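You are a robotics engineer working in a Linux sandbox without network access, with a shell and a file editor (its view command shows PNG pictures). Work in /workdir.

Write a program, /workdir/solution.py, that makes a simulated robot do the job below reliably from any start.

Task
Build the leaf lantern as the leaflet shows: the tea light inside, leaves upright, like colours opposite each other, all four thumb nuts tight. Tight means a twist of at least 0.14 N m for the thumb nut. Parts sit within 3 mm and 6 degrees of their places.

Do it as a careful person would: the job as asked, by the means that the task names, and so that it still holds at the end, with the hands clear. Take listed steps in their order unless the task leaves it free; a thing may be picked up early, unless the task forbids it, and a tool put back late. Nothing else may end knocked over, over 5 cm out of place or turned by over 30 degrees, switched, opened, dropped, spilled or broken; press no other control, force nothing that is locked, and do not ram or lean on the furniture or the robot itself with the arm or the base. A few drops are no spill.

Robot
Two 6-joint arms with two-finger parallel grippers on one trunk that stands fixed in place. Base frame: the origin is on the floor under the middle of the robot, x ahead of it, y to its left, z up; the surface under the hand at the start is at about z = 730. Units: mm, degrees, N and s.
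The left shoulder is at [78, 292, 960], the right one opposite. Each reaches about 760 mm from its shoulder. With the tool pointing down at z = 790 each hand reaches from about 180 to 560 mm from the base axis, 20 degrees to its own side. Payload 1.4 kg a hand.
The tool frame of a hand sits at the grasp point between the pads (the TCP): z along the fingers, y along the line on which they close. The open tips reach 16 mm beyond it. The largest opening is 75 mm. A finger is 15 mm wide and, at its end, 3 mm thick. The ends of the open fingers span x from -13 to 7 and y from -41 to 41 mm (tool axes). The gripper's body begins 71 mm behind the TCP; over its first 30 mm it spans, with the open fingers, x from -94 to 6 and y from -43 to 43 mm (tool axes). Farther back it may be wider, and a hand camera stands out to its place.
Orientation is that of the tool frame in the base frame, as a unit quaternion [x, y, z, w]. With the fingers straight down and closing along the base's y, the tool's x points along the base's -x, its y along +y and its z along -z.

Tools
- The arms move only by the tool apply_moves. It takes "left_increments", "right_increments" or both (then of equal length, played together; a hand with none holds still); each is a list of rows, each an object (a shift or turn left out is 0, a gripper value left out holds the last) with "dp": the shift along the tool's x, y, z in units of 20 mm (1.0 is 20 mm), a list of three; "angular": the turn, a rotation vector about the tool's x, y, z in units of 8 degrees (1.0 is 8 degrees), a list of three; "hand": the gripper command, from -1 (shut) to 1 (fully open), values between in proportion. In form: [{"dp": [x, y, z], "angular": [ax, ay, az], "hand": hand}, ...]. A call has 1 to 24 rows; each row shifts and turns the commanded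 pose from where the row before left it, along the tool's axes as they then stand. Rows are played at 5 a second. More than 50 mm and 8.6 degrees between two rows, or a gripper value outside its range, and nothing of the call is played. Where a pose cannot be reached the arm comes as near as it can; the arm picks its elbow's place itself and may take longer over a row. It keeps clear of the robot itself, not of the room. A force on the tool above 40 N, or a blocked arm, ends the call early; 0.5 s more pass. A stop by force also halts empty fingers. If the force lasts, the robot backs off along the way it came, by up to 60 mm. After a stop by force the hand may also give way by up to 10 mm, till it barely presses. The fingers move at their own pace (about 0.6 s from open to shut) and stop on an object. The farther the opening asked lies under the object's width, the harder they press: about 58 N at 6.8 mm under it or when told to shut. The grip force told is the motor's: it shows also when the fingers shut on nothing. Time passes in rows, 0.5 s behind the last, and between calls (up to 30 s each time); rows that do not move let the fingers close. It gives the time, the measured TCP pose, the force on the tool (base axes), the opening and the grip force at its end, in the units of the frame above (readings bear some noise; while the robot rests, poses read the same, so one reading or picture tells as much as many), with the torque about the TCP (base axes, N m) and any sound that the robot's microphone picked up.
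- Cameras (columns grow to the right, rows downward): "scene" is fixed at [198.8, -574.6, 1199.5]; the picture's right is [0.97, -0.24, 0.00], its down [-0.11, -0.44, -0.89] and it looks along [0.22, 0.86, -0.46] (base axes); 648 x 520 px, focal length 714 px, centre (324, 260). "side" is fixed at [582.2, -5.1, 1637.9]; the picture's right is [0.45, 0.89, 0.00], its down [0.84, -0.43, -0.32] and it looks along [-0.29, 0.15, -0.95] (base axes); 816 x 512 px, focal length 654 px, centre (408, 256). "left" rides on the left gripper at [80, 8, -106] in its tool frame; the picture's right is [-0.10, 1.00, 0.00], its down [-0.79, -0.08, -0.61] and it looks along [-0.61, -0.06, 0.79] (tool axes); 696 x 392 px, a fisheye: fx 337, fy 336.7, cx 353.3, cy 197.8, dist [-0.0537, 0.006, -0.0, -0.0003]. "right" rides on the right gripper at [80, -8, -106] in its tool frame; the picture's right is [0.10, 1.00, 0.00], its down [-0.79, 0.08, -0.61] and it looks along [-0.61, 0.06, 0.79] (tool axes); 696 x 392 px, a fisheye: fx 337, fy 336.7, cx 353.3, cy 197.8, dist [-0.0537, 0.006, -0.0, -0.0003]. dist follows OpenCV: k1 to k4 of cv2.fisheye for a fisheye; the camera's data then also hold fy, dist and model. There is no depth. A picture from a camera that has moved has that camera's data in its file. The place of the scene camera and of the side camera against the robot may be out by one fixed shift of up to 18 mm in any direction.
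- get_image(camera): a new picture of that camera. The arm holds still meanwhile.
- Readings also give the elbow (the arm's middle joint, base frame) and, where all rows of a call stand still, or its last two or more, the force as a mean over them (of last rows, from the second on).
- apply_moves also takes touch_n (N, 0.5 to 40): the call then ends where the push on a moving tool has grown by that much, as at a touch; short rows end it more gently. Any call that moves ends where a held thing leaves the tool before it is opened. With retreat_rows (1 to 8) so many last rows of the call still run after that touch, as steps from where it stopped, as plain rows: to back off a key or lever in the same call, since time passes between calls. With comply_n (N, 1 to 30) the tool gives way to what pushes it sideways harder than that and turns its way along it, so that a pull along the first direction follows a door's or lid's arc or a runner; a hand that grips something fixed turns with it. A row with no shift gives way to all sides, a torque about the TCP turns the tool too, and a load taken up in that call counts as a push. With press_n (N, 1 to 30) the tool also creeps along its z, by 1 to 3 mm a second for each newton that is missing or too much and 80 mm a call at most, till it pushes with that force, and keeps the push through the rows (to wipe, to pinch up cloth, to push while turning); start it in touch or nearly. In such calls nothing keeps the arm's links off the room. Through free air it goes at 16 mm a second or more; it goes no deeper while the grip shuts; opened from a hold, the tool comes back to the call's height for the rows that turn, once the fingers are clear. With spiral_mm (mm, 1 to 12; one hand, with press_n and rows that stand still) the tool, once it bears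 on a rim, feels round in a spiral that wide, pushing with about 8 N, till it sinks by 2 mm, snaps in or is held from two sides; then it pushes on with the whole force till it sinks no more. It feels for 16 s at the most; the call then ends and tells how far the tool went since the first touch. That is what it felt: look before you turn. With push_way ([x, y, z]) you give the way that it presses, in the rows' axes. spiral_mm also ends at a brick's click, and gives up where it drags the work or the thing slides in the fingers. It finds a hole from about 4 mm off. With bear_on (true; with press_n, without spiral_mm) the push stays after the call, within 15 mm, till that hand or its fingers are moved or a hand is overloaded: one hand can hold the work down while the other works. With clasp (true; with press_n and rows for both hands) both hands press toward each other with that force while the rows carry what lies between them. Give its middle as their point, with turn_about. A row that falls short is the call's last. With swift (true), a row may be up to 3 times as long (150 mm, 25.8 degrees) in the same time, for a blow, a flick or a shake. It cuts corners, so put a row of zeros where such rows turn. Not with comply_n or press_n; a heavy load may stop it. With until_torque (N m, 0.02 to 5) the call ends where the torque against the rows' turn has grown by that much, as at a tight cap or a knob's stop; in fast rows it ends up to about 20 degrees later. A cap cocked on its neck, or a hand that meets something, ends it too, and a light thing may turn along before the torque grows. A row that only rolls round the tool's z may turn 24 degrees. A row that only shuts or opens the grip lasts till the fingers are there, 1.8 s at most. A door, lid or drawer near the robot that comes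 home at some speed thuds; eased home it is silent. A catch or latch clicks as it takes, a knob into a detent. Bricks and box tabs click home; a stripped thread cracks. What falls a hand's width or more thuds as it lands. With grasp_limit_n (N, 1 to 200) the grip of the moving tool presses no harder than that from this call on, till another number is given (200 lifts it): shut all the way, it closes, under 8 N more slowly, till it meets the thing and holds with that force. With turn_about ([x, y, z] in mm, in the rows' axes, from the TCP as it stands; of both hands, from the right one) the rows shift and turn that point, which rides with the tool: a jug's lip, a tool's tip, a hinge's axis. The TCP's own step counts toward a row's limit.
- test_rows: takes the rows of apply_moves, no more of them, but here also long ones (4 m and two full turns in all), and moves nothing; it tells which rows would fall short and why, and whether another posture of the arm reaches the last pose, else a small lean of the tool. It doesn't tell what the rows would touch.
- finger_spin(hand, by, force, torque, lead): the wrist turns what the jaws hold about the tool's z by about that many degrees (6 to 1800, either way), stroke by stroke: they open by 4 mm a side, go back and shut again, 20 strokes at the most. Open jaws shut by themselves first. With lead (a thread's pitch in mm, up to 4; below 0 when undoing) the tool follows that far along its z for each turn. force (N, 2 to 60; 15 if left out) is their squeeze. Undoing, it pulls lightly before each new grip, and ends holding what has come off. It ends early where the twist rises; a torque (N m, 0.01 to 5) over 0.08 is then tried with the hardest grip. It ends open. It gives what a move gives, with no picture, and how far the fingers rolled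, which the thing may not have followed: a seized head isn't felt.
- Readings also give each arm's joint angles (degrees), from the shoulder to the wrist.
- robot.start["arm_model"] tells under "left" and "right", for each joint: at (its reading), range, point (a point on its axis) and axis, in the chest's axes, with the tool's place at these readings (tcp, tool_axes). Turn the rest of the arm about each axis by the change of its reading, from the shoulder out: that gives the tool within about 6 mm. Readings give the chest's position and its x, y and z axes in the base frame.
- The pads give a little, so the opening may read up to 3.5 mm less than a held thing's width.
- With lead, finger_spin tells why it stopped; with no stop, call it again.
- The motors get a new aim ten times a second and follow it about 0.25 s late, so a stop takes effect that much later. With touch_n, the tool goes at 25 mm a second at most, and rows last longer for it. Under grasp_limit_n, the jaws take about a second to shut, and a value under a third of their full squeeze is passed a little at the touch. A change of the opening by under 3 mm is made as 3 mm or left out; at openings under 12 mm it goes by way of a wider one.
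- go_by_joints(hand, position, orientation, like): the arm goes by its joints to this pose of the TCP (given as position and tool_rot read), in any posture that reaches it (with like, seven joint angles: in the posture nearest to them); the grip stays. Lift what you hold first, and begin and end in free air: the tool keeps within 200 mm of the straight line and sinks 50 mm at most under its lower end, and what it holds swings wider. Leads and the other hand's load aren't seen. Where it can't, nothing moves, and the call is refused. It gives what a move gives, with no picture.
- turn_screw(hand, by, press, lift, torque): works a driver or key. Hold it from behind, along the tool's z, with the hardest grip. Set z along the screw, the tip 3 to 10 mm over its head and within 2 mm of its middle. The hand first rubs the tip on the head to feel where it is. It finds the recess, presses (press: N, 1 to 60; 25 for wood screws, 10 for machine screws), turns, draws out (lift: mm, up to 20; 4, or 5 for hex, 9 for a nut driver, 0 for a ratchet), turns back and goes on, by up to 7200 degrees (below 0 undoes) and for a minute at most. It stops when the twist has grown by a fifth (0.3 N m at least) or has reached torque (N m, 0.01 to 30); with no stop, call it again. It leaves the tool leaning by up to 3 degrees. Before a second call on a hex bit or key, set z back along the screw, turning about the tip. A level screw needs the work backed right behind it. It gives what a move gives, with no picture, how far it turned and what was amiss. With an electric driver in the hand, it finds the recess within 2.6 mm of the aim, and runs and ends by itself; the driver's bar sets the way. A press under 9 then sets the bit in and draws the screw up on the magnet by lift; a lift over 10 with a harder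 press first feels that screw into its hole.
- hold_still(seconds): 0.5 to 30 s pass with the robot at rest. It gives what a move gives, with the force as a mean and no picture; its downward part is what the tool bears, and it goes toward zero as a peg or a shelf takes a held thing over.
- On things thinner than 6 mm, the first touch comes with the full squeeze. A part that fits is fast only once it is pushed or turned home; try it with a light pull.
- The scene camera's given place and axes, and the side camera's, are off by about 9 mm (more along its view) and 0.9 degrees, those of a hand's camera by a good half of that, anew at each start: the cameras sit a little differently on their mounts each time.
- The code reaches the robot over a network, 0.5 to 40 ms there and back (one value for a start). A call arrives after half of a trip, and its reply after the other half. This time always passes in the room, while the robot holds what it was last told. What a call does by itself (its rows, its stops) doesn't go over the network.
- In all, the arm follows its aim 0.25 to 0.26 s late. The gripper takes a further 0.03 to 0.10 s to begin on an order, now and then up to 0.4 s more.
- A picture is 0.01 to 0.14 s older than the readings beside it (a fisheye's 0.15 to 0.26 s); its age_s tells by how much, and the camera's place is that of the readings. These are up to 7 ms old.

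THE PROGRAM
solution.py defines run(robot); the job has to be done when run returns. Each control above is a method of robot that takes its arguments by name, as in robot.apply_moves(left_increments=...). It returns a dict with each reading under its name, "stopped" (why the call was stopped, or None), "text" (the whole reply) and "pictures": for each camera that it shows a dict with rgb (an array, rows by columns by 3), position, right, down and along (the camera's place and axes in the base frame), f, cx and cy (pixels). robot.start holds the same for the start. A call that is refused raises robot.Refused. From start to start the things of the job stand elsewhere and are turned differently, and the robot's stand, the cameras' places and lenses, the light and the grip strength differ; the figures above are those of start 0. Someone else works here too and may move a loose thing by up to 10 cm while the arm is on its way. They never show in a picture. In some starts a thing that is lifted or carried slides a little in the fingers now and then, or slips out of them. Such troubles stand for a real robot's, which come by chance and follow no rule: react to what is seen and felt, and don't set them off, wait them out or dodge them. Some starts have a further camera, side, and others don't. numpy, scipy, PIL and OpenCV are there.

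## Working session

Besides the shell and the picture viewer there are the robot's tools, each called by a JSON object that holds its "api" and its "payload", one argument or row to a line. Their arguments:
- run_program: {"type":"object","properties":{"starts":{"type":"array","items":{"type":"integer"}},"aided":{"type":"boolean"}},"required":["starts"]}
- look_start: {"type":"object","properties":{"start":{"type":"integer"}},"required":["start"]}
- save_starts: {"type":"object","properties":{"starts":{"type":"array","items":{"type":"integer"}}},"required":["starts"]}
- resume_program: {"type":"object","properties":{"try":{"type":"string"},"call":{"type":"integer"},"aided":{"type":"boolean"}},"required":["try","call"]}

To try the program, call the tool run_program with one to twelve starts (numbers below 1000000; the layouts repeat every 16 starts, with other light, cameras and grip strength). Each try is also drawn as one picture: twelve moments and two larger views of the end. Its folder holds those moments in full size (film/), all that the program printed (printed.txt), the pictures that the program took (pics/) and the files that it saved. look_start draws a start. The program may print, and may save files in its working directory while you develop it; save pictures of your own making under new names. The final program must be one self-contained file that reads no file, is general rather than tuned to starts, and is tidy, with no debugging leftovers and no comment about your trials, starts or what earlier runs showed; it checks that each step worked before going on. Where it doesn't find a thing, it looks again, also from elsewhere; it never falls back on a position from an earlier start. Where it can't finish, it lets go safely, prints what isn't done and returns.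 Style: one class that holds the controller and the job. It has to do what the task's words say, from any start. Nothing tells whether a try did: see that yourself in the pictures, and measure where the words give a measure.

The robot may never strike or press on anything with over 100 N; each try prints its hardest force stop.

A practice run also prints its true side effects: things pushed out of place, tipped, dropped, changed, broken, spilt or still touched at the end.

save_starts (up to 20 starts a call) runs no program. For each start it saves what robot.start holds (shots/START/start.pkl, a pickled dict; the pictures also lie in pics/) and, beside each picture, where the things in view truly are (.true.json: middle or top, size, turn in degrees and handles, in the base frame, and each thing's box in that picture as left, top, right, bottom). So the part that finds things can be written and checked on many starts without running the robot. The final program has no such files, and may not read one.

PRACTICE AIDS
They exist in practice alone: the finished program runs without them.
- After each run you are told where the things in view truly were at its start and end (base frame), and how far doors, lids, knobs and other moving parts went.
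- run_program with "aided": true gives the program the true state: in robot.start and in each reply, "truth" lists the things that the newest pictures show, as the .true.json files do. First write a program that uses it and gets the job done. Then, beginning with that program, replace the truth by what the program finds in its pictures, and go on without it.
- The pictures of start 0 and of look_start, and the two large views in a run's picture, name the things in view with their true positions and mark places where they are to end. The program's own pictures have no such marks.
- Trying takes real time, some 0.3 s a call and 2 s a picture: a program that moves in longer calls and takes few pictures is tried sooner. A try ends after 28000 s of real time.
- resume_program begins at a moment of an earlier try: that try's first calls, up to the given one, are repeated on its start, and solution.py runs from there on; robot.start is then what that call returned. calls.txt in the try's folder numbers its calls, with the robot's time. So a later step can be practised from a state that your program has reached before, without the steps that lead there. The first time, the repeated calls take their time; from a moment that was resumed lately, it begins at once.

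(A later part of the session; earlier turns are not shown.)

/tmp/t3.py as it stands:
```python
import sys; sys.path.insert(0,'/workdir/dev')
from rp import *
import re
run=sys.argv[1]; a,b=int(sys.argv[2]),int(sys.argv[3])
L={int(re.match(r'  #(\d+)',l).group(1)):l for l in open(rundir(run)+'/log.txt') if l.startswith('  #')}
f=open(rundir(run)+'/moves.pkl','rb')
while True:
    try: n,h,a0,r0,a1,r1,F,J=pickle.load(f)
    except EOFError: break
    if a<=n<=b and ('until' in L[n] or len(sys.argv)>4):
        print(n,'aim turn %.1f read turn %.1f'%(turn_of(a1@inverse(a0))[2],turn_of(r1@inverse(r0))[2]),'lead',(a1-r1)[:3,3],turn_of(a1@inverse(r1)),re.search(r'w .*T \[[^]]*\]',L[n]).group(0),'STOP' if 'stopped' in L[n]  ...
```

```bash
cd /workdir; cat src/g_plan* src/h_handle*
```

```text
    # ------------------------------------------------------------------------ choosing how to take a part

    def strain(self, hand, goal, rise, opening, skylines):
        """How awkward it is to come down to this pose from rise mm above; infinite where that can't be done."""
        goals = [shifted(goal, height * Z) for height in (rise, 0)]
        reading = self.reading_for(hand, goal, 1)
        joints = [joints_of(hand, shifted(reading, height * Z)) for height in (rise, 0)]
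        margin = min(margin for _, margin in joints)
        if margin < 4 or meets_robot(reading, opening):
            return np.inf
        failures = sum(length(twist_between(goal, barred) / [1, 1, 5, 0.3, 0.3, 0.3]) < 30 for other, barred in self.barred if other == hand)
        roll = joints[1][0][5]
        cramped = [self.headroom(with_motor(gripper_skin(opening), roll), goals, skyline) < 0.5 for skyline in skylines]
        if cramped[0] or failures > 1:
            return np.inf
        sight = np.linspace((goals[0] @ self.arms[hand].mount)[:3, 3], place(goal, PAD), 20)
        blind = (sight[:, 2] < skylines[1](sight)).any()
        across = max(0, 40 - SIDE[hand] * reading[1, 3]) / 25
        return max(0, 30 - margin) / 4 + abs(roll) / 40 + across + 3 * sum(cramped) + 8 * blind + 8 * failures

    def skylines(self, *without, extra=()):
        return [self.skyline(margin, without, extra=extra) for margin in (1, 3, 6)]

    def seat_pose(self, seat):
        return self.where(seat.parent) @ seat.frame

    def best_turn(self, hand, name, grip, seat, skylines, opening):
        """Strain and pose of the part for the easiest of the like ways in which it can sit in the seat, held with this grip."""
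        kind, options = self.parts[name].kind, []
        lean = leaning(kind, grip) if seat.free else None
        for spin in [upright([0, 0, 0], yaw) @ lean for yaw in range(0, 360, 30)] if seat.free else kind.turns:
            frame, strain = self.seat_pose(seat) @ spin, 0.0
            for yaw in range(0, seat.sweep + 1, 30):
                if strain < np.inf:
                    strain = max(strain, self.strain(hand, frame @ upright([0, 0, 0], -yaw) @ grip, seat.hover, opening, skylines))
            options.append((strain, spin))
        return min(options, key=lambda option: option[0])

    def plan(self, name, target, limit=np.inf, grips=None):
        """The hand and the grip that best take the part from where it is to the target seat; its cost is the limit if none does better."""
        part, kind, skylines = self.parts[name], self.parts[name].kind, self.skylines(name)
        source, best = seat(np.eye(4), hover=kind.rise, parent=name), SimpleNamespace(cost=limit, hand=None)
        held = part.parent in HANDS
        for cost, grip in [(0, inverse(part.local))] if held else sorted(grips or kind.grips, key=lambda entry: entry[0]):
            for hand in [part.parent] if held else HANDS:
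                if cost < best.cost:
                    first, spin = (0, np.eye(4)) if held else self.best_turn(hand, name, grip, source, skylines, kind.opening)
                    if cost + first < best.cost:
                        second, last_spin = self.best_turn(hand, name, squared(grip), target, skylines, kind.release)
                        if cost + first + second < best.cost:
                            end = self.seat_pose(target) @ last_spin
                            best = SimpleNamespace(cost=cost + first + second, name=name, hand=hand, grip=spin @ grip, end=end, goal=end @ squared(grip))
        return best

    def plan_righting(self, name):
        """How to take a part that has fallen over: from above, with the fingers slanted toward its foot as far as may be."""
        kind, skylines, options = self.parts[name].kind, self.skylines(name), []
        flips = [np.eye(4), pose(POST_HEIGHT * Z, turn(X * 180))][:1 + (name in POSTS)]
        for flip, spin, tilt in product(flips, kind.turns, range(-175, 180, 5)):
            frame = self.where(name) @ flip @ spin
            tool = frame @ grip(kind.waist, tilt)
            if tool[2, 2] < -0.6 and abs(tool[2, 1]) < (0.14 if kind.small else 0.72) and (kind.small or abs(tilt) < 85):
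                lift = max(0, 1.5 - self.headroom(gripper_skin(kind.opening), [tool], skylines[0]))
                tool = shifted(tool, lift * Z)
                options += [SimpleNamespace(cost=abs(tilt - 10) / 4 + lift / 2 + self.strain(hand, tool, kind.rise, kind.opening, skylines),
                                            hand=hand, frame=frame, grip=inverse(frame) @ tool) for hand in HANDS if lift < 9]
        spots = list(islice(self.free_spots(name), 20))
        for option in sorted(options, key=lambda option: option.cost):
            if option.cost < np.inf and any(self.best_turn(option.hand, name, option.grip, spot, skylines, kind.release)[0] < 12 for spot in spots):
                return option
        self.lose(name, "lies where no hand can take it")

    def ease(self, name, frame, skylines):
        """The least cost of taking the part from this pose."""
        kind, best = self.parts[name].kind, np.inf
        for cost, grip in sorted(kind.grips, key=lambda entry: entry[0]):
            for hand in HANDS:
                if cost < best:
                    best = min(best, cost + self.best_turn(hand, name, grip, seat(frame, hover=kind.rise, parent=None), skylines, kind.opening)[0])
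        return best

    def lookout(self, hand, work):
        """A pose from which the hand can watch the lantern, across the line of sight of the other one at work there."""
        skylines, best = [self.skyline(margin) for margin in (8, 15)], (np.inf, None)
        sight = unit((work[0] @ self.arms[OTHER[hand]].mount)[:2, 2])
        for distance in (190, 220, 260):
            for bearing in SIDE[hand] * np.arange(60, 166, 15):
                way = turn(Z * bearing) @ X
                goal = pointing(self.where("base")[:3, 3] + distance * way + (130 + 0.35 * distance) * Z, bearing + 180, 30)
                cost = distance / 15 + 12 * (way[:2] @ sight) ** 2 - 3 * (length(goal[:3, 3] - self.where(hand)[:3, 3]) < 12)
                cost += self.strain(hand, goal, 0, 75, skylines)
                if cost < best[0] and self.gaps(hand, [goal], work).min() > 36:
                    best = (cost, goal)
        return best[1]

    def plan_strokes(self, name, pinned):
        """How one hand can turn a nut in long and easy strokes; if pinned, while the other one's fingertips hold the roof down.

        A stroke is a whole number of the nut's eight flats."""
        axis, skylines, best = self.rod_axis(name, NUT_DOWN + 1.5), self.skylines(name), SimpleNamespace(cost=np.inf)
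        yaws = np.arange(0, 360, 15)
        for hand in HANDS:
            pins = [(tilt / 10 + self.strain(OTHER[hand], pin, 20, 0, skylines), pin)
                    for spot in PIN_SPOTS if pinned and length(place(self.where("base"), spot) - axis[:3, 3]) > 100
                    for tilt in (10, 25, 40) for yaw in yaws[::2] for pin in [self.where("base") @ pose(spot) @ grip_above(2.5, tilt, yaw)]]
            pins = [(cost, pin) for cost, pin in pins if cost < np.inf] + [(40, self.true_pose(OTHER[hand], mirrored(OTHER[hand], *REST)))]
            for tilt in (0, 10, 20, 30):
                grip = grip_above(NUT_GRIP, tilt)
                goals = [axis @ upright([0, 0, 0], yaw) @ grip for yaw in yaws]
                gaps = self.gaps(hand, goals, [pin for _, pin in pins], (34, 0))
                strains = np.c_[[self.strain(hand, goal, 20, 34, skylines) for goal in goals]] + np.where(gaps < 12, np.inf, np.maximum(35 - gaps, 0) / 5)
                for flats in (1, 2, 3, 4):
                    costs = np.max([np.roll(strains, k, 0) for k in range(3 * flats + 1)], 0) + [cost for cost, _ in pins] + tilt / 10 + 30 / flats
                    first, choice = np.unravel_index(costs.argmin(), costs.shape)
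                    if costs.min() < best.cost:
                        best = SimpleNamespace(cost=costs.min(), name=name, hand=hand, grip=grip, first=yaws[first], last=yaws[first] - 45 * flats,
                                               pin=pins[choice][1] if choice < len(pins) - 1 else None, anchor=axis[:3, 3], pull=0)
        if best.cost == np.inf:
            raise self.Trouble("no hand can turn the thumb nut there")
        return best

    # ------------------------------------------------------------------------ choosing where to work

    def lane(self, site):
        """The strip of board over which the base slides between its mat and the site."""
        return np.vstack([place(frame, np.c_[rectangle(66, 66), np.full(4, 15)]) for frame in (pose(MAT), self.where("base"), site)])

    def surroundings(self, name, site):
        """Skylines as they will be when the part's turn comes."""
        lantern = place(pose(MAT) if name == "dome" else site, np.c_[rectangle(66, 66), np.full(4, 135)])
        return self.skylines(name, "base", extra=[lantern])

    def in_lane(self, names, site):
        """Which of these things stand in the way of the base."""
        lane = self.skyline(10, self.parts, extra=[self.lane(site)])
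        return [name for name in names if lane(place(self.where(name), skin(self.parts[name].form))).max() > 5]

    def loose(self):
        return [name for name in ("light", *NUTS, "dome") if name in self.parts and not self.parts[name].parent]

    def choose_site(self):
        """Where the lantern can be built with the least trouble: the panes need it within close reach of the hands."""
        base, home, best = self.parts["base"], self.where("base"), (np.inf, None)
        spots = [place(self.where("platform"), [x, y, BOARD_TOP]) for x in (415, 395, 375) for y in range(-40, 61, 20)]
        for site in [home, *(pose(spot * [1, 1, 0]) for spot in spots)]:
            if site is not home and (self.in_lane(["room", "roof", *POSTS, *PANES], site) or site[0, 3] < 72 - BOARD[0]):
                continue
            cost = (site is not home) * (8 + 4 * len(self.in_lane(self.loose(), site)) + length(site[:3, 3] - home[:3, 3]) / 50)
            base.local = site
            for place_for_pane in PANE_SEATS:
                cost += self.plan(PANES[1], place_for_pane, best[0] - cost).cost if cost < best[0] else 0
            base.local = home
            if cost < best[0]:
                best = (cost, site)
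        if best[1] is None:
            raise self.Trouble("there is no place where the hands reach all round the lantern")
        return best[1]

    def free_spots(self, name):
        """Seats on the board for a part that is to be put down, the handiest first."""
        part = self.parts[name]
        if name in PANES:
            others = [self.where(other)[:3, 3] for other in PANES if other in self.parts and other != name]
            yield from (slot for slot in RACK_SLOTS if all(length(slot.frame[:3, 3] - other) > 20 for other in others))
            return
        radius = length(part.kind.skin[:, :2]).max()
        taken, ground = self.skyline(int(radius) + 22, [name], extra=[self.lane(self.site)]), self.skyline(int(radius), self.parts)
        spots = np.mgrid[radius + 12 - BOARD[0]:BOARD[0] - radius:16, radius + 12 - BOARD[1]:BOARD[1] - radius:16, 0:1].reshape(3, -1).T
        spots = spots[(taken(spots) < 1.5) & (ground(spots) == 0)]
        handy = length(place(inverse(self.where("platform")), spots)[:, :2] - [350, 0])
        spots = spots[np.argsort(length(spots - self.where(name)[:3, 3]) + handy)]
        while len(spots):
            yield seat(upright(spots[0], yaw_of(self.where(name))), hover=part.kind.lift, parent=None, free=True)
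            spots = spots[length(spots - spots[0]) > 30]

    def plan_aside(self, name, onward=None):
        """A free spot for the part, and the plan for taking it there. From there it is easily taken, to the onward seat if one is given."""
        part, later, best = self.parts[name], self.surroundings(name, self.site), (np.inf, None, None)
        for count, spot in enumerate(self.free_spots(name)):
            if count > (5 if best[0] < np.inf else 40):
                break
            plan = self.plan(name, spot, best[0])
            if plan.hand:
                self.parts[name] = SimpleNamespace(**dict(vars(part), local=upright(spot.frame[:3, 3], yaw_of(plan.end)), parent=None))
                cost = plan.cost + (self.plan(name, onward, best[0] - plan.cost).cost if onward else self.ease(name, self.where(name), later))
                self.parts[name] = part
                if cost < best[0] - 0.01:
                    best = (cost, plan, spot)
        return best[1:]

    # ------------------------------------------------------------------------ taking and putting

    def stand_by(self, hand, work):
        """Sets the hand to watch the lantern, if there is a place for it clear of the other one's work."""
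        goal, self.arms[hand].watching = self.lookout(hand, work), False
        if goal is not None:
            self.travel(hand, goal, 75)
            self.arms[hand].watching = True

    def watch(self, hand, name, reaches=(6, 3, 2), give=1.0, doubt=0.0):
        """A look at the part and at the lantern. Returns whether the part is seen where it is thought to be.

        A held part of which less than the share doubt fits is also sought where it may have slid to."""
        part, base = self.parts[name], self.parts["base"]
        near = length((self.where(name) - self.where("base"))[:2, 3]) < 120
        views = [self.snap(other) for other in ([hand, OTHER[hand]] if near and self.arms[OTHER[hand]].watching else [hand])]
        names = list(dict.fromkeys([name, *self.family("base")]))
        before = part.local
        self.study(views, names, reaches, {name: give * np.array(part.slack)})
        share, marks = self.agreement("base")
        if share < 0.6 and marks > 60 and not base.parent:
            guesses = [nudged(base.local, [*shift, 0, 0, yaw]) for yaw in (0, -6, 6) for shift in [(0, 0, 0), *(7 * circle(4))]]
            found = self.candidates([self.freeze(copy(view)) for view in views], self.lantern_stance(), base.local[:3, 3], 120, 120)
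            guesses += [upright([*frame[:2, 3], base.local[2, 3]], yaw_of(base.local) + wrap(yaw_of(frame) - yaw_of(base.local), 90))
                        for _, frame in found[:4]]
            self.regain(views, "base", guesses)
            self.study(views, names)
        if not part.parent and name != "base" and self.agreement(name)[0] < 0.6:
            if self.regain(views, name, [shifted(before, shift) for shift in [0, *(3 * circle(6)), *(7 * circle(8))]]):
                part.rest = None
            self.study(views, names)
        if part.parent in HANDS and self.agreement(name)[0] < doubt and (len(views) > 1 or name not in PANES):
            down = inverse(self.where(hand))[:3, :3] @ -Z
            guesses = [pose(PAD + drop * down, turn(angle * Y)) @ pose(-PAD) @ part.local for drop in (0, -4, 4, 8, 13) for angle in (0, -7, 7, -15, 15)]
            self.regain(views, name, guesses, 0.04, 0.78 if part.form.dark else 0.6)
            self.study(views, names)
        return self.agreement(name)[0] > 0.45

    def lantern_stance(self):
        return KINDS["lantern" if "roof" in self.family("base") else "base"].stance

    def steer(self, hand, goal, within=0.7):
        """Short moves until the readings put the hand at the goal. Returns whether any was needed."""
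        for count in range(4):
            error = twist_between(goal, self.where(hand))
            if length(error[:3] * np.sqrt(1 - 0.9 * goal[2, :3] ** 2)) < within and length(error[3:]) < 1.2 * within:
                break
            self.correct(hand, goal, 0.8 if length(error) < 4 else 1.0)
            lead = length((self.arms[hand].aim - self.reading(hand))[:2, 3])
            if self.reply[hand + "_force"][2] > 8 or lead > (25 if self.arms[hand].load == "base" else 14):
                self.bar(hand, goal, "is held up by something")
        return count > 0

    def approach(self, hand, goal, opening, name):
        """Travels to a pose over the part. Where other things stand close by, it ends higher and comes down by sight."""
        top = shifted(goal, self.clear_height(hand, goal, opening, name) * Z)
        self.travel(hand, top, opening)
        if top[2, 3] > goal[2, 3]:
            self.watch(hand, "base", (10, 6, 3, 2))
            self.steer(hand, top, 2.5)
            self.correct(hand, goal, pace=15)

    def close_on(self, hand, name, squeeze=FULL_SQUEEZE):
        kind = self.parts[name].kind
        self.arms[hand].release = kind.release
        self.set_opening(hand, 0, grasp_limit_n=squeeze)
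        if not -min(3, 0.6 * kind.width) < self.width(hand) - kind.width < (4.5 if squeeze == FULL_SQUEEZE else 7):
            self.lose(name, "was not between the fingers")

    def reach_for(self, hand, name, grip):
        """Brings the open fingers round the part by sight."""
        kind = self.parts[name].kind
        self.make_room(hand, [self.where(name) @ grip])
        self.approach(hand, shifted(self.where(name) @ grip, kind.rise * Z), kind.opening, name)
        for share, give, reaches in ((1, 3, (12, 6, 3, 2)), (0.45, 1, (6, 3, 2))):
            if share < 1:
                self.correct(hand, shifted(self.where(name) @ grip, share * kind.rise * Z))
            if not self.watch(hand, name, reaches, give):
                if self.agreement(name)[1] < 8:
                    self.bar(hand, self.where(name) @ grip, f"does not see the {kind.title}")
                self.lose(name, "is not where it was")
        self.correct(hand, self.where(name) @ grip, pace=12)
        self.watch(hand, name)
        self.steer(hand, self.where(name) @ grip, 1.0)

    def pick(self, hand, name, grip):
        """Grips the part where it is seen, and lifts it.

        A pane that only a slanted hand reaches would jam in its slot: it is pinched lightly and kept upright until it is out."""
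        part, arm = self.parts[name], self.arms[hand]
        if arm.load == name:
            return
        self.reach_for(hand, name, grip)
        self.handled, part.haunts = name, [lying(part.parent, part.local, part.slack, part.rest)]
        askew, frame = name in PANES and abs(grip[2, 1]) > 0.03, self.where(name)
        taken = inverse(frame) @ self.where(hand)
        self.close_on(hand, name, PINCH if askew else FULL_SQUEEZE)
        part.rest = None
        if not askew:
            self.watch(hand, name)
            taken = inverse(self.where(name)) @ self.where(hand)
        part.parent, part.local = hand, inverse(centred(taken, name in POSTS + PANES))
        part.slack, arm.load, arm.held_width = IN_GRIP, name, min(self.width(hand), part.kind.width)
        if askew:
            for height in (0, 0, 6, 12, 18, 26, part.kind.lift):
                self.correct(hand, upright(frame[:3, 3] + height * Z, yaw_of(frame)) @ taken)
            self.set_opening(hand, 0, grasp_limit_n=FULL_SQUEEZE)
        else:
            self.run_rows(hand, [shifted(arm.aim, part.kind.lift * Z)], pace=15, rest=2)
        self.watch(hand, name, give=2, doubt=0.6)

    def offset(self, name, seat):
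        """How far the part is from the seat, along the axes of what bears that."""
        return (self.where(name) - self.seat_pose(seat))[:3, 3] @ self.where(seat.parent)[:3, :3]

    def over(self, name, seat, shift):
        """Pose of the hand that has its part so far from the seat."""
        return self.where(seat.parent) @ shifted(seat.frame, shift) @ inverse(self.parts[name].local)

    def line_up(self, hand, name, seat, shift, within=0.7):
        """Brings the held part there by sight."""
        for attempt in range(4):
            if not self.steer(hand, self.over(name, seat, shift), within) and attempt:
                break
            self.watch(hand, name, doubt=0.8)

    def insert(self, hand, name, seat):
        """Lowers the held part into its seat. Returns the seat, turned as the part now sits in it."""
        part = self.parts[name]
        strain, spin = self.best_turn(hand, name, inverse(part.local), seat, self.skylines(name), part.kind.release)
        seat = copy(seat)
        seat.frame = seat.frame @ spin
        part.haunts[1:] = [seated(seat)] if seat.entry else []
        top = seat.hover + self.clear_height(hand, self.over(name, seat, seat.hover * Z), self.width(hand))
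        work = [self.over(name, seat, height * Z) for height in (0, seat.hover, top)]
        self.make_room(hand, work)
        self.travel(hand, work[2])
        if seat.parent and not self.arms[OTHER[hand]].watching:
            self.stand_by(OTHER[hand], work)
            self.travel(hand, work[2])
        self.watch(hand, name, (10, 6, 3, 2), 2, 0.95)
        self.steer(hand, self.over(name, seat, top * Z), 4)
        for trial in [(0, 0, 0), (0, 0, 0), *(0.8 * circle(5))]:
            self.line_up(hand, name, seat, trial + (seat.entry + 3) * Z, 0.7 if seat.entry else 2)
            push = self.offset(name, seat)[2] - max(seat.entry - 6, -2)
            self.run_rows(hand, [shifted(self.arms[hand].aim, -push * Z)], pace=3)
            self.watch(hand, name)
            offset = self.offset(name, seat)
            if offset[2] < max(seat.entry - 3, 1.7) and (length(offset[:2]) < 1.8 or not seat.sweep):
                break
            self.go(hand, self.over(name, seat, (seat.entry + 5) * Z))
        else:
            self.bar(hand, work[0], f"does not get the {part.kind.title} in")
        for height in (80, 45, 18, 6, -2, -2):
            if height < min(seat.entry - 8, self.offset(name, seat)[2] - 3.5):
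                self.correct(hand, self.over(name, seat, height * Z), pace=8 if height > 0 else 3, touch_n=16)
                self.watch(hand, name)
                if self.offset(name, seat)[2] > height + 8:
                    break
        if self.offset(name, seat)[2] > (1.8 if seat.parent else 3.5) or seat.entry and length(self.offset(name, seat)[:2]) > 5:
            self.bar(hand, work[0], f"does not get the {part.kind.title} right down")
        return seat

    def let_go(self, hand, name, seat):
        """Opens the fingers, draws the hand out, and sees where the part has stayed."""
        part, self.arms[hand].load = self.parts[name], None
        self.attach(name, seat.parent)
        if seat.entry:
            part.slack, part.rest = SEATED, seat.frame
        elif lean_of(part.local) < 30:
            part.slack = TIPPED if name == "base" else FLAT
            part.local = upright([*part.local[:2, 3], 0 if seat.free else seat.frame[2, 3]], yaw_of(part.local))
        self.set_opening(hand, part.kind.release)
        self.back_off(hand)
        if lean_of(part.local) >= 30 or not self.watch(hand, name, (8, 4, 2)):
            self.lose(name, "has not stayed as it was put")

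    def back_off(self, hand):
        height = self.clear_height(hand, self.where(hand), self.width(hand))
        if height:
            self.go(hand, shifted(self.where(hand), height * Z), pace=20)

    def take_fallen(self, name):
        part, plan = self.parts[name], self.plan_righting(name)
        part.local, part.rest, part.slack = plan.frame, plan.frame, PROPPED / 2
        self.pick(plan.hand, name, plan.grip)
        self.back_off(plan.hand)

    def set_aside(self, name, onward=None):
        """Stands a part on a free spot, from where it is easily taken."""
        plan, spot = self.plan_aside(name, onward)
        if not plan and not self.parts[name].parent:
            self.take_fallen(name)
            plan, spot = self.plan_aside(name, onward)
        if not plan:
            raise self.Trouble(f"there is no place to put the {self.parts[name].kind.title} down")
        self.pick(plan.hand, name, plan.grip)
        self.let_go(plan.hand, name, self.insert(plan.hand, name, spot))

    def fetch(self, names, seat):
        """Takes whichever of these parts goes best to the seat; by way of a free spot where no grip suits both ends."""
        for _ in range(3):
            best = SimpleNamespace(cost=np.inf, hand=None)
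            names = [self.handled] if self.handled in names else names
            for name in names:
                best = min(best, self.plan(name, seat, best.cost), key=lambda plan: plan.cost)
            if best.hand:
                work = [shifted(best.goal, share * seat.hover * Z) for share in (0, 0.5, 1)]
                self.stand_by(OTHER[best.hand], work + [shifted(self.where(best.name) @ best.grip, height * Z) for height in (0, 60)])
                self.pick(best.hand, best.name, best.grip)
                return best.hand, best.name
            self.set_aside(min(names, key=lambda name: self.ease(name, self.where(name), self.skylines(name))), seat)
        raise self.Trouble(f"no hand can take the {self.parts[names[0]].kind.title} to its place")

    def drag_base(self, site):
        """Slides the bare base toward the site by the rod that lags most, until the base has swung too far round behind it."""
        base, target = self.parts["base"], seat(site, hover=30, parent=None)
        way = unit((site - base.local)[:3, 3] * [1, 1, 0])
        costs = np.array([cost - way @ (place(site, tool[:3, 3]) / 3 - place(base.local, tool[:3, 3]) / 4.5) for cost, tool in base.kind.grips])
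        lags = [(cost, tool) for cost, (_, tool) in zip(costs - costs.min(), base.kind.grips)]
        plan = self.plan("base", target, grips=lags)
        if not plan.hand:
            raise self.Trouble("no hand can move the base")
        self.make_room(plan.hand, [plan.goal])
        self.reach_for(plan.hand, "base", plan.grip)
        self.close_on(plan.hand, "base")
        base.slack, goal, swung = TIPPED, self.where(plan.hand), abs(yaw_of(base.local) - yaw_of(site))
        for _ in range(30):
            step = (site - base.local)[:3, 3] * [1, 1, 0]
            if length(step) < 4 or abs(yaw_of(base.local) - yaw_of(site)) > max(9, swung + 3):
                break
            goal, before = shifted(goal, step * min(1, 14 / length(step))), self.where(plan.hand)
            self.correct(plan.hand, goal, pace=8)
            base.local = shifted(base.local, (self.where(plan.hand) - before)[:3, 3] * [1, 1, 0])
            self.watch(plan.hand, "base", (14, 8, 4, 2), 4)
        self.let_go(plan.hand, "base", target)

    def carry_lantern(self, site):
        """Carries the closed lantern by its collar, just clear of the board, to the site."""
        base, target = self.parts["base"], seat(site, hover=30, parent=None)
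        plan = self.plan("base", target)
        if not plan.hand:
            raise self.Trouble("no hand can move the lantern")
        self.make_room(plan.hand, [plan.goal])
        self.pick(plan.hand, "base", plan.grip)
        start = upright([*self.where("base")[:2, 3], 0], yaw_of(self.where("base")))
        count = int(length(twist_between(start, site)) / 40) + 1
        for step in range(count):
            frame = shifted(between(start, site, (step + 1) / count), base.kind.lift * Z)
            self.correct(plan.hand, frame @ inverse(base.local), pace=8, swing=3)
            self.watch(plan.hand, "base")
        self.line_up(plan.hand, "base", target, 4 * Z, 0.9)
        self.put_lantern_down(plan.hand)

    def put_lantern_down(self, hand):
        self.run_rows(hand, [shifted(self.arms[hand].aim, -(self.where("base")[2, 3] + 4) * Z)], pace=3)
        self.let_go(hand, "base", seat(pose(MAT), parent=None))
```

```bash
cd /workdir; cat src/i_nuts* src/j_job* src/z_run*; cat dev/devmix.py dev/x8.py dev/x11.py
```

```text
    # ------------------------------------------------------------------------ turning the nuts

    def rod_axis(self, name, height=None):
        """A frame on the rod that bears the nut, square with the base, at the nut's foot or at that height."""
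        x, y, z = self.parts[name].local[:3, 3]
        return self.where("base") @ pose([50 * np.sign(x), 50 * np.sign(y), height or max(z, NUT_DOWN + 1.5)])

    def on_nut(self, plan, yaw):
        """Pose of the hand on the nut. In the course of a stroke it draws the lantern back by as much as that has crept."""
        return shifted(self.rod_axis(plan.name), (plan.first - yaw) * plan.pull) @ upright([0, 0, 0], yaw) @ plan.grip

    def round_rod(self, plan, first, last, step):
        """Aims that take the hand round the nut from the first yaw to the last."""
        return [self.reading_for(plan.hand, self.on_nut(plan, yaw)) for yaw in np.linspace(first, last, int(abs(last - first) / step) + 2)]

    def stroke(self, plan, first, last, press=2):
        """Turns the gripped nut, with the command press mm too low. Returns the twist beyond what is read while it runs free."""
        part, twists = self.parts[plan.name], self.twists[plan.name]
        self.run_rows(plan.hand, [shifted(aim, -press * Z) for aim in self.round_rod(plan, first, last, 12)], rest=2, swing=12.4, swift=True)
        self.turned[plan.name] += (first - last) / 360
        part.local = pose([*50 * np.sign(part.local[:2, 3]), max(part.local[2, 3] - PITCH * (first - last) / 360, NUT_DOWN)], part.local[:3, :3])
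        twists.append(self.reply[plan.hand + "_torque"][2])
        return twists[-1] - np.median(twists)

    def take_nut(self, plan, look=True):
        """Closes the fingers on a nut that is on its rod."""
        if look:
            if not self.watch(plan.hand, plan.name, (10, 6, 3, 2)) and self.turned[plan.name] < 2:
                self.lose(plan.name, "is not on its rod")
            if length(twist_between(self.on_nut(plan, plan.first), self.where(plan.hand))[:3]) > 6:
                self.correct(plan.hand, self.on_nut(plan, plan.first), pace=12)
                self.watch(plan.hand, plan.name)
        plan.pull = np.clip(plan.anchor - self.rod_axis(plan.name)[:3, 3], -4, 4) * [1, 1, 0] / (plan.first - plan.last)
        self.steer(plan.hand, self.on_nut(plan, plan.first), 1.4)
        self.set_opening(plan.hand, 0, grasp_limit_n=FULL_SQUEEZE if plan.pin is None else NUT_SQUEEZE)
        if abs(self.width(plan.hand) - self.parts[plan.name].kind.width) > 3:
            self.bar(plan.hand, self.on_nut(plan, plan.first), "has missed the thumb nut")

    def leave_nut(self, plan, yaw):
        """Takes the push and the twist off the nut, and opens the fingers."""
        self.go(plan.hand, self.on_nut(plan, yaw + 2), rest=0)
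        self.set_opening(plan.hand, self.arms[plan.hand].release)

    def start_nut(self, hand, name, seat):
        """Gives the nut that has just been set on its rod a first turn, and leaves it there."""
        part, yaw = self.parts[name], yaw_of(seat.frame)
        plan = SimpleNamespace(name=name, hand=hand, grip=inverse(part.local), first=yaw, pull=0)
        vars(part).update(seated(seat))
        self.twists[name], self.turned[name], self.arms[hand].load = [], 0.0, None
        self.stroke(plan, yaw, yaw - seat.sweep, 3)
        self.leave_nut(plan, yaw - seat.sweep)
        if not self.watch(hand, name):
            self.lose(name, "has not stayed on its rod")
        self.back_off(hand)

    def pin_down(self, hand, pin):
        """Presses the closed fingertips on the roof, so that the lantern does not turn with a nut."""
        spot, self.arms[hand].release = inverse(self.where("base")) @ pin, 0
        self.watch(hand, "roof", (8, 4, 2))
        self.steer(hand, self.where("base") @ spot, 2.5)
        self.run_rows(hand, [shifted(self.arms[hand].aim, -9 * Z)], pace=4)
        for _ in range(3):
            if self.reply[hand + "_force"][2] < 9:
                self.run_rows(hand, [shifted(self.arms[hand].aim, -3 * Z)])

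    def come_to_nut(self, name, pinned):
        """Brings one hand over the nut, and the other one onto the roof or out of the way. Returns the plan for the strokes."""
        plan = self.plan_strokes(name, pinned)
        hand, helper = plan.hand, OTHER[plan.hand]
        self.arms[hand].release, self.arms[helper].watching = 34, False
        above = shifted(self.on_nut(plan, plan.first), 25 * Z)
        self.make_room(hand, [self.on_nut(plan, yaw) for yaw in np.linspace(plan.first, plan.last, 5)], 34)
        self.travel(hand, above, 34)
        if plan.pin is not None:
            self.travel(helper, shifted(plan.pin, 20 * Z), 0, clearance=4)
            self.travel(hand, above, 34, clearance=4)
            self.pin_down(helper, plan.pin)
        return plan

    def swing_back(self, plan, yaw):
        self.run_rows(plan.hand, self.round_rod(plan, yaw, plan.first, 14), swing=15, swift=True)

    def run_down(self, name):
        """Runs a nut down its rod in long strokes, until it is near the roof."""
        if self.turned[name] > FREE_TURNS - 0.1:
            return
        plan = self.come_to_nut(name, False)
        while True:
            self.take_nut(plan)
            last = max(plan.last, plan.first - 360 * (FREE_TURNS - self.turned[name]))
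            if self.stroke(plan, plan.first, last) > 0.15:
                self.turned[name] = FREE_TURNS
            self.leave_nut(plan, last)
            if self.turned[name] > FREE_TURNS - 0.1:
                return self.back_off(plan.hand)
            self.swing_back(plan, last)

    def tighten(self, name):
        """Turns a nut on in small steps, feeling the twist after each, until it is tight."""
        plan = self.come_to_nut(name, True)
        press, felt = 11 if plan.pin is None else 2, [0.0]
        for count in range(int(4 * 360 / (plan.first - plan.last))):
            self.take_nut(plan, count % 2 == 0 or plan.pin is None)
            yaw, tight = plan.first, False
            while yaw > plan.last and not tight:
                step = min(9 if felt[-1] < 0.2 else 3, yaw - plan.last)
                felt.append(self.stroke(plan, yaw, yaw - step, press))
                yaw, tight = yaw - step, felt[-1] > 1.3 * TIGHT or min(felt[-2:]) > TIGHT or min(felt[-5:]) > 0.8 * TIGHT
            self.leave_nut(plan, yaw)
            if tight:
                for hand in HANDS:
                    self.back_off(hand)
                self.watch(plan.hand, name)
                return
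            self.swing_back(plan, yaw)
        raise self.Trouble("the thumb nut does not come tight")

    # ------------------------------------------------------------------------ the job

    def attempt(self, step, *arguments):
        """Does a step; after any trouble, frees the hands from the work and begins the step anew."""
        for tries in range(1, TRIES + 1):
            try:
                if tries > 1:
                    self.recover()
                return step(*arguments)
            except self.Trouble:
                if tries == TRIES:
                    raise

    def recover(self):
        for hand, arm in self.arms.items():
            if arm.load == "base":
                self.put_lantern_down(hand)
            if not arm.load and self.width(hand) < arm.release - 3:
                self.set_opening(hand, arm.release)
            self.back_off(hand)
            arm.aim = self.reading(hand)

    def find_missing(self):
        for name in list(self.missing):
            self.search(name)

    def waiting(self, names):
        """Those of the parts that are not yet built in."""
        return [name for name in names if name not in self.family("base")]

    def install(self, names, seat):
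        """Builds one of these parts in at the seat, unless one is there. Returns its name."""
        self.find_missing()
        for name in names:
            if name in self.family("base") and length(self.offset(name, seat)[:2]) < 10:
                return name
        hand, name = self.fetch(self.waiting(names), seat)
        seat = self.insert(hand, name, seat)
        if name in NUTS:
            self.start_nut(hand, name, seat)
        else:
            self.let_go(hand, name, seat)
        return name

    def fasten(self, seat, tight):
        name = self.install(NUTS, seat)
        self.run_down(name)
        if tight:
            self.tighten(name)

    def clear_site(self):
        """Moves what lies in the way of the base, or would be too close beside the lantern to be taken."""
        self.find_missing()
        moving = length(self.site - self.where("base")).max() > 15
        for name in [arm.load for arm in self.arms.values() if arm.load]:
            self.set_aside(name)
        for name in self.loose():
            if moving and self.in_lane([name], self.site) or self.ease(name, self.where(name), self.surroundings(name, self.site)) > 14:
                self.set_aside(name)

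    def bring_to(self, site, move, within):
        """Moves the base in that way until it is within so many mm and degrees of the site."""
        for _ in range(5):
            if np.abs(twist_between(site, self.where("base"))).max() > within:
                move(site)

    def build(self):
        """The steps of the leaflet. Yields the name of each before it is done."""
        yield "the tea light"
        self.survey()
        self.site = self.choose_site()
        if "light" in self.parts and self.plan("light", LIGHT_SEAT, 15).hand:
            self.attempt(self.install, ["light"], LIGHT_SEAT)
        self.attempt(self.clear_site)
        self.attempt(self.bring_to, self.site, self.drag_base, 11)
        self.attempt(self.install, ["light"], LIGHT_SEAT)
        yield "the posts"
        for place_for_post in POST_SEATS:
            self.attempt(self.install, POSTS, place_for_post)
        yield "the panes"
        first = self.attempt(self.install, PANES, PANE_SEATS[0])
        alike = [name for name in PANES if (name in self.red) == (first in self.red)]
        for place_for_pane in PANE_SEATS[1:3]:
            self.attempt(self.install, [name for name in PANES if name not in alike], place_for_pane)
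        self.attempt(self.install, alike, PANE_SEATS[3])
        yield "the roof"
        self.attempt(self.install, ["roof"], ROOF_PLACE)
        yield "the thumb nuts"
        for tight, place_for_nut in product((False, True, True), NUT_SEATS):
            self.attempt(self.fasten, place_for_nut, tight)
        yield "the dome"
        self.parts["base"].kind = KINDS["lantern"]
        with suppress(self.Trouble):
            self.attempt(self.bring_to, pose(MAT), self.carry_lantern, 2)
        self.attempt(self.install, ["dome"], DOME_SEAT)

    def stand_down(self):
        """Puts down what the hands hold, and takes them clear of the work."""
        self.recover()
        for arm in self.arms.values():
            if arm.load:
                self.set_aside(arm.load)
        for hand in HANDS:
            self.park(hand)

    def work(self):
        begun = []
        try:
            for step in self.build():
                begun.append(step)
            print("The lantern is built.")
        except (self.Trouble, self.robot.Refused) as trouble:
            print(f"The lantern is not finished: {begun[-1]} and all after that are not done, because {trouble}.")
        with suppress(self.Trouble, self.robot.Refused):
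            if "base" in self.parts:
                self.attempt(self.stand_down)


def run(robot):
    LanternBuilder(robot).work()


# ======== dev only
import pickle, time
np.set_printoptions(suppress=True,linewidth=220,precision=2)
LOG=open('log.txt','a') if __name__!='off' else None
def log(*a):
    if LOG: print(*a,file=LOG,flush=True)
class Spy:
    def __init__(s,robot): s._r=robot; s.n=0; s.start=robot.start; s.Refused=robot.Refused; s.truth=robot.start.get('truth')
    def __getattr__(s,k):
        f=getattr(s._r,k)
        def g(**kw):
            r=f(**kw); s.n+=1
            if r.get('truth'): s.truth=r['truth']
            if k!='get_image':
                h='left' if ('left_increments' in kw or kw.get('hand')=='left') else 'right'
                o={a:b for a,b in kw.items() if 'increments' not in a}
                log(f'  #{s.n}',k,h,len(kw.get(h+'_increments',[])),o,'t',r.get('clock'),'w',r.get(h+'_grip_width'),'F',r.get(h+'_force'),'T',r.get(h+'_torque'),(r.get('stopped') or '')[:260],{a:b for a,b in r.items() if a not in s.start and 'mean' not in a and 'allow' not in a and a!='truth' and 'stopped' not in a } or '')
            return r
        return g
class Dev(LanternBuilder):
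    def state(s):
        def pk(parts): return {n:dict({k:v for k,v in vars(p).items() if k not in('form','kind')},kind=next((k for k in KINDS if KINDS[k] is p.kind),None)) for n,p in parts.items()}
        return dict(parts=pk(s.parts),missing=pk(s.missing),arms=s.arms,reply={k:v for k,v in s.reply.items() if k not in('pictures','text','truth')},
                    rest={k:v for k,v in vars(s).items() if k not in('parts','arms','reply','robot','missing','rng')})
    def restore(s,st):
        forms=dict(boar=board_shape,room=room_shape,plat=platform_shape)
        s.arms=st['arms']; s.reply=st['reply']; vars(s).update(st['rest'])
        def un(parts):
            out={}
            for n,p in parts.items():
                if n=='z': continue
                k=KINDS.get(p.get('kind') or n.rstrip('0123'))
                out[n]=SimpleNamespace(**dict({'haunts':[],'lost_at':p['local'][:3,3]},**dict(p,kind=k)),form=gripper_shape(s.arms[n].opening) if n in HANDS else k.form if k else forms[n[:4]]())
            return out
        s.parts=un(st['parts']); s.missing=un(st.get('missing',{}))
    def keep(s,tag,**kw):
        with open('states.pkl','ab') as f: pickle.dump(dict(tag=tag,n=s.robot.n,state=s.state(),**kw),f)
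    def run_rows(s,hand,aims,*a,**k):
        A=s.arms[hand]; b=(A.aim,s.reading(hand))
        try: return super().run_rows(hand,aims,*a,**k)
        finally:
            with open('moves.pkl','ab') as f: pickle.dump((s.robot.n,hand,*b,A.aim,s.reading(hand),s.reply[hand+'_force'],s.reply[hand+'_joint angles']),f)
    def snap(s,hand):
        v=super().snap(hand); v.n=s.robot.n; return v
    def study(s,views,names,reaches=(6,3,2),slack=None):
        if LOG: s.keep('study',views=[(v.hand,v.n,{k:x for k,x in v.lens.items() if k!='rgb'},getattr(v,'eye',None),None if v.hand else np.packbits(v.inside)) for v in views],names=names,reaches=reaches,slack=slack)
        b={n:s.parts[n].local for n in s.parts}
        f=super().study(views,names,reaches,slack)
        log('   look',[(v.hand,v.n) for v in views],'board %.2f'%s.parts['board'].support,*[f'{v.hand} {twist_between(b[v.hand],s.parts[v.hand].local)}' for v in views if v.hand],
            *['| %s %.2f/%d %s'%(n,s.parts[n].support,s.parts[n].marks,twist_between(b[n],s.parts[n].local)) for n in names if s.parts[n].marks>5])
        return f
    def resume(s,run,n):
        f=open(f'/workdir/runs/{run}/states.pkl','rb')
        while True:
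            d=pickle.load(f)
            if d['tag']=='mark' and d['n']==n: break
        s.restore(d['state']); s.robot.n=n
        s.note(s.robot.start)
    def mark(s,t=''):
        s.keep('mark'); log('== MARK',s.robot.n,t,'t=%.0f'%s.reply['clock']); print(t,s.robot.n,end='; ')
    def attempt(s,step,*a):
        def g(*a):
            try: return step(*a)
            except s.Trouble as e: log('!! TROUBLE',s.robot.n,e); print('[!%d %s]'%(s.robot.n,str(e)[:70]),end=' '); raise
        r=super().attempt(g,*a); s.mark(r if isinstance(r,str) else getattr(step,'__name__','')[:5]); return r
    def stroke(s,plan,*a):
        r=super().stroke(plan,*a); log('   stroke',plan.name,tuple(map(float,a)),'felt [%.2f]'%r,'left %.2f/%.2f'%(s.parts[plan.name].local[2,3]-NUT_DOWN,s.turned[plan.name])); return r
    def survey(s):
        super().survey(); log('missing',list(s.missing),'red',s.red,*[f'{n} {brief(s.where(n))};' for n in s.parts]); s.mark('survey')

def brief(a):
    if isinstance(a,np.ndarray) and a.shape==(4,4): return f'<{a[:3,3]} z{a[:3,2]} yaw {yaw_of(a):.0f}>'
    if isinstance(a,SimpleNamespace) and hasattr(a,'cost'): return '{'+' '.join(f'{k}={brief(v)}' for k,v in vars(a).items())+'}'
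    if isinstance(a,(list,tuple)): return '['+' '.join(brief(x) for x in a[:6])+']'
    if isinstance(a,SimpleNamespace) and hasattr(a,'entry'): return 'seat'+brief(a.frame)
    if callable(a) or isinstance(a,SimpleNamespace): return '.'
    if isinstance(a,float): return '%.2f'%a
    return str(a)[:80]
def trace(name,pre=True,post=False):
    f=getattr(LanternBuilder,name,None)
    if f is None: return
    def g(s,*a,**k):
        if pre: log('>>',name,*map(brief,a),*[f'{x}={brief(y)}' for x,y in k.items()])
        t=time.time(); r=f(s,*a,**k)
        if post: log('<<',name,*([] if pre else [x for x in a if isinstance(x,str)]),brief(r),'%.1fs'%(time.time()-t))
        return r
    g.__name__=name; setattr(Dev,name,g)
for n in 'pick insert let_go line_up lose install search drag_base carry_lantern pin_down set_aside fetch tighten run_down take_fallen start_nut recover clear_site travel back_off bar'.split(): trace(n)
for n in 'plan offset lookout locate choose_site plan_aside plan_righting plan_strokes regain follow_board'.split(): trace(n,False,True)
def guarded(fn,cls=None):
    def run(robot):
        s=(cls or Dev)(Spy(robot)); t=time.time()
        try: fn(s)
        except Exception as e:
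            import traceback; log(traceback.format_exc()); print('EXC',s.robot.n,repr(e)[:200])
        print('%.0f s real, %.0f cpu'%(time.time()-t,time.process_time()))
    return run

def resumed(run_,n,until=None):
    """continues the job from a mark"""
    @guarded
    def run(s):
        s.resume(run_,n); s.turned=dict(dict.fromkeys(NUTS,0.),**s.turned); s.twists=dict({k:[] for k in NUTS},**s.twists)
        Dev.survey=lambda s:None
        if s.robot.n>0 and any(k in s.family('base') for k in POSTS):
            Dev.clear_site=lambda s:None; Dev.drag_base=lambda s,site:None; Dev.choose_site=lambda s:s.site
        if length(s.site-pose(MAT)).max()>1e-6: Dev.choose_site=lambda s:s.site
        for step in s.build():
            if step==until: break
    return run

class Dropper(Dev):
    """lets chosen carries end in a drop, for practice"""
    odds={}; most=1
    def __init__(s,robot):
        super().__init__(robot); s.fuse=None; s.drops={}; s.rescue=False
        s.rng=np.random.default_rng(int(abs(sum(robot.start['left_joint angles']+robot.start['right_joint angles'])*1000+robot.start['pictures']['scene']['rgb'].sum()))%2**31)
        call=robot.apply_moves
        def moves(**k):
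            h='left' if 'left_increments' in k else 'right'; rows=k[h+'_increments']
            if s.fuse is not None and s.arms[h].load:
                for i,r in enumerate(rows):
                    s.fuse-=length(np.array(r['dp']))>.2
                    if s.fuse<0:
                        s.fuse=None; w=s.width(h); log('** DROP',s.arms[h].load); print('*drop',end=' ')
                        call(**{h+'_increments':rows[:i]+[dict(r,hand=(w+6)/37.5-1)]})
                        return dict(call(**{h+'_increments':[{'hand':-1}]}),stopped='the held thing left the tool')
            return call(**k)
        robot.apply_moves=moves
    def fetch(s,names,seat):
        s.fuse=None; return super().fetch(names,seat)
    def set_aside(s,*a):
        s.rescue=True; s.fuse=None
        try: return super().set_aside(*a)
        finally: s.rescue=False
    def pick(s,hand,name,grip):
        k=name.rstrip('0123')
        if not s.rescue and name not in s.drops and s.arms[hand].load!=name:
            s.drops[name]=s.rng.random()<s.odds.get(k,0)
            if s.drops[name]: s.fuse=int(s.rng.integers(2,13))
        return super().pick(hand,name,grip)
    def let_go(s,*a): s.fuse=None; return super().let_go(*a)
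    def start_nut(s,*a): s.fuse=None; return super().start_nut(*a)
    def locate(s,name,views,*a):
        r=super().locate(name,views,*a)
        if r and not a: log('** FOUND',name,brief(s.where(name)),s.parts[name].parent,'%.2f'%s.parts[name].support); print('@%s %.0f,%.0f,%.0f L%.0f'%(name,*place(s.where(name),s.parts[name].kind.middle),lean_of(s.where(name))),end=' ')
        return r

@guarded
def run(s):
    s.work()
TRIES=4
Dropper.odds=dict(light=.6,post=.7,nut=1)
_vp=LanternBuilder.viewpoints
Dropper.viewpoints=lambda s,p:_vp(s,p)[:8]
def job(s):
    def go(*a):
        try: s.attempt(*a)
        except s.Trouble as e:
            print('GIVEUP',end=' '); log('** GIVEUP')
            for n in list(s.missing): del s.missing[n]; gone.append(n)
            if s.handled in s.parts and s.handled not in s.family('base'): gone.append(s.handled)
            s.attempt(s.stand_down)
    gone=[]
    s.survey(); s.site=s.choose_site()
    if "light" in s.parts and s.plan("light", LIGHT_SEAT, 15).hand: go(s.install,['light'],LIGHT_SEAT)
    s.attempt(s.clear_site); s.attempt(s.bring_to,s.site,s.drag_base,11)
    if 'light' not in gone: go(s.install,['light'],LIGHT_SEAT)
    for k,p in enumerate(POST_SEATS): go(s.install,[n for n in POSTS if n not in gone],p)
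    for p in NUT_SEATS[1:3]: go(s.install,[n for n in NUTS if n not in gone],p)
run=guarded(job,Dropper)
```

```bash
cd /workdir; cat dev/t11.py; echo ------; cat dev/t10.py; echo ------; cat dev/rp.py; echo -----; cat dev/t3.py; cat dev/ed.py; ls runs | tail -15
```

```text
from rp import *
def grain(rgb):
    g=rgb; d=length(cv2.blur(g,(2,1))[:,2:]-cv2.blur(g,(2,1))[:,:-2])
    return d
for r in ('034_start86','034_start80','034_start81','034_start92','034_start95','034_start90','034_start84','034_start93','034_start94','034_start91','034_start85','034_start89'):
    o=[]
    for h in ('left','right'):
        fs=sorted(glob.glob(f'/workdir/runs/{r}/pics/*_{h}.png'))[40:200:40]; v=[]
        for f in fs:
            rgb=cv2.imread(f).astype(np.float32)[20:-20,150:-150]; d=grain(rgb); L=rgb[:,1:-1].mean(-1)
            v.append([np.median(d),np.median(d[L<90]),np.median(d[L>150])])
        o.append(np.mean(v,0))
    print(r[-2:],*o)
------
from rp import *
import rp
src=''.join(open(f).read() for f in sorted(glob.glob('/workdir/src_033/[a-y]*.py')))+open('/workdir/dev/devmix.py').read()
g={'__name__':'off'}; exec(compile(src,'old','exec'),g); NEW=rp.Dev
for run in sys.argv[1:]:
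    R=[]
    for k,d in enumerate(entries(run)):
        if d['tag']!='study' or not d['views'][0][0] or k%4 or 'roof' not in d['state']['parts']: continue
        n=d['names'][0]
        if not(n in NUTS+['roof','base','dome']) or 'roof' not in d['names']: continue
        o=[]
        for cls in (g['Dev'],NEW):
            rp.Dev=cls; s,views=revive(run,pickle.loads(pickle.dumps(d))); t=time.time(); s.study(views,d['names'],d['reaches'],d['slack'])
            o.append((s.where(n)[:3,3]-s.where(views[0].hand)[:3,3],s.parts[n].support,*s.agreement('base'),time.time()-t))
        R.append([length(o[0][0]-o[1][0]),*o[0][1:],*o[1][1:]])
    R=np.array(R); print(run,len(R),'diff, old(sup,agree,marks,t), new(...)'); print(np.percentile(R,[3,20,50,80,97],axis=0))
------
"""replay looks: rp.py RUN OUT n[,zoom[,name]] ..."""
from off import *
import types
def build():
    src=''.join(open(f).read() for f in sorted(glob.glob('/workdir/src/[a-y]*.py')))+open('/workdir/dev/devmix.py').read()
    open('/tmp/built.py','w').write(src); g={'__name__':'off'}; exec(compile(src,'/tmp/built.py','exec'),g); return g
G=build(); globals().update({k:v for k,v in G.items() if k[0]!='_' and k not in('log',)})
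def rundir(run): return f'/workdir/runs/{run}' if os.path.isdir(f'/workdir/runs/{run}') else sorted(glob.glob(f'/workdir/runs/{run}*'))[-1]
def entries(run):
    f=open(rundir(run)+'/states.pkl','rb')
    while True:
        try: yield pickle.load(f)
        except (EOFError,pickle.UnpicklingError): return
def picfile(run,n):
    R=rundir(run); calls=[int(l.split()[0]) for l in open(R+'/calls.txt') if 'get_image' in l]
    pics=sorted([f for f in glob.glob(R+'/pics/*.png') if not os.path.basename(f).startswith('000_')],key=lambda f:int(os.path.basename(f).split('_')[0]))
    return dict(zip(calls[::-1],pics[::-1]))[n]
def revive(run,d):
    s=Dev.__new__(Dev); s.restore(d['state']); views=[]
    for h,n,lens,*x in d.get('views',[]):
        v=s.develop(h,dict(lens,rgb=cv2.imread(picfile(run,n))[:,:,::-1])); v.n=n; views.append(v)
        if not h: v.eye=x[0]; v.inside=np.unpackbits(x[1])[:v.inside.size].reshape(v.inside.shape)>0
    return s,views
def crop(s,v,found,names,k,centre=None,size=(700,440),gam=.6):
    im=draw(G,s,v,found,names,k,gam)
    if centre is None: return im
    u=(project(v.lens,place(inverse(s.eye(v)),centre))+.5)*k
    return cv2.getRectSubPix(im,size,(float(u[0]),float(u[1])))
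if __name__=='__main__':
    run=sys.argv[1]; ims=[]; E={}
    for d in entries(run):
        for v in d.get('views',[]):
            if v[0]: E[v[1]]=d
    for a in sys.argv[3:]:
        a=a.split(','); n=min(k for k in E if k>=int(a[0])); d=E[n]; s,views=revive(run,d)
        f=s.study(views,d['names'],d['reaches'],d['slack']); v=[v for v in views if v.n==n][0]
        k=float(a[1]) if len(a)>1 else 1
        c=place(s.where(a[2]),[0,0,float(a[3]) if len(a)>3 else 10]) if len(a)>2 else None
        im=crop(s,v,f if k>1.5 else None,[] if len(a)>4 else ['board']+d['names'],k,c)
        if c is None: im=cv2.resize(im,(700,440)) if k==1 else im
        cv2.putText(im,str(n),(5,25),0,.8,(0,0,255),2); ims.append(im)
    cv2.imwrite(sys.argv[2],grid(ims,2 if ims[0].shape[1]<800 else 1))
-----
from rp import *
for R in sorted(glob.glob('/workdir/runs/%s*'%sys.argv[1])):
    run=os.path.basename(R); o=[]
    for d in entries(run):
        if d['tag']=='mark' and 'roof' in d['state']['parts'] and d['state']['parts']['roof']['parent']=='base':
            b=d['state']['parts']['base']['local']; o.append('%.0f,%.0f/%.0f'%(b[0,3],b[1,3],yaw_of(b)))
    if o: print(run[4:],*o[:10],sep='  ')
def sub(f,a,b,n=1):
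    f='/workdir/'+(f if '/' in f else 'src/'+f); s=open(f).read(); assert s.count(a)>=1,(f,a); assert n==0 or s.count(a)==1,('many',f,a); open(f,'w').write(s.replace(a,b))
033_start75
033_start76
033_start79
034_start80
034_start81
034_start84
034_start85
034_start86
034_start89
034_start90
034_start91
034_start92
034_start93
034_start94
034_start95
```

```bash
cd /workdir/dev; python t3.py 034 | cut -c1-400 | tail -14; df -h /workdir | tail -1
```

```text
start80  29,-103/2  29,-108/1  24,-103/-4  24,-92/-13  24,-102/-21  25,-108/-25  27,-105/-27  29,-103/-28  28,-104/-31  27,-106/-32
start81  -72,-10/-4  -70,-12/-4  -75,-12/-5  -75,-10/-5  -76,-11/-6  -79,-15/-9  -77,-14/-10  -73,-12/-14  -73,-13/-15  -74,-14/-15
start84  55,1/0  57,-3/0  58,-3/0  61,-2/-3  60,-1/-4  63,-3/-4  65,-3/-5  68,-1/-6  68,-1/-8  68,-1/-8
start85  -90,-62/1  -89,-65/3  -90,-64/3  -90,-63/2  -90,-66/0  -91,-70/-2  -89,-69/-1  -83,-64/-6  -85,-66/-10  -85,-68/-11
start86  56,1/-0  55,-2/-0  55,-2/1  57,-0/0  57,-0/1  57,-6/-1  57,-4/-2  59,-7/-3  59,-5/-4  57,-6/-5
start89  28,-108/5  27,-112/6  28,-112/6  28,-110/6  27,-111/6  28,-116/3  30,-115/4  33,-111/3  33,-113/1  33,-114/1
start90  -57,-108/-1  -55,-111/0  -68,-107/-14  -70,-99/-16  -82,-98/-20  -82,-99/-22  -80,-93/-29  -78,-91/-30  -81,-81/-39  -81,-81/-39
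start91  -93,42/-7  -89,34/-9  -91,34/-8  -90,37/-8  -91,38/-8  -89,36/-9  -89,38/-10  -88,41/-10  -87,40/-14  -88,40/-14
start93  55,0/-0  56,-3/-1  56,-3/-1  57,-1/-0  57,-1/0  60,-4/-1  61,-0/-1  64,1/-1  63,0/-3  63,-1/-3
start94  36,-70/4  36,-72/5  37,-71/4  37,-63/5  38,-62/5  40,-64/5  42,-62/3  45,-58/1  45,-58/0  44,-60/1
start95  -89,12/-5  -88,11/-5  -90,11/-4  -90,13/-4  -91,12/-5  -91,10/-7  -89,13/-12  -86,16/-13  -88,17/-18  -89,16/-18
/dev/vda        252G   14G   69G  17% /
```

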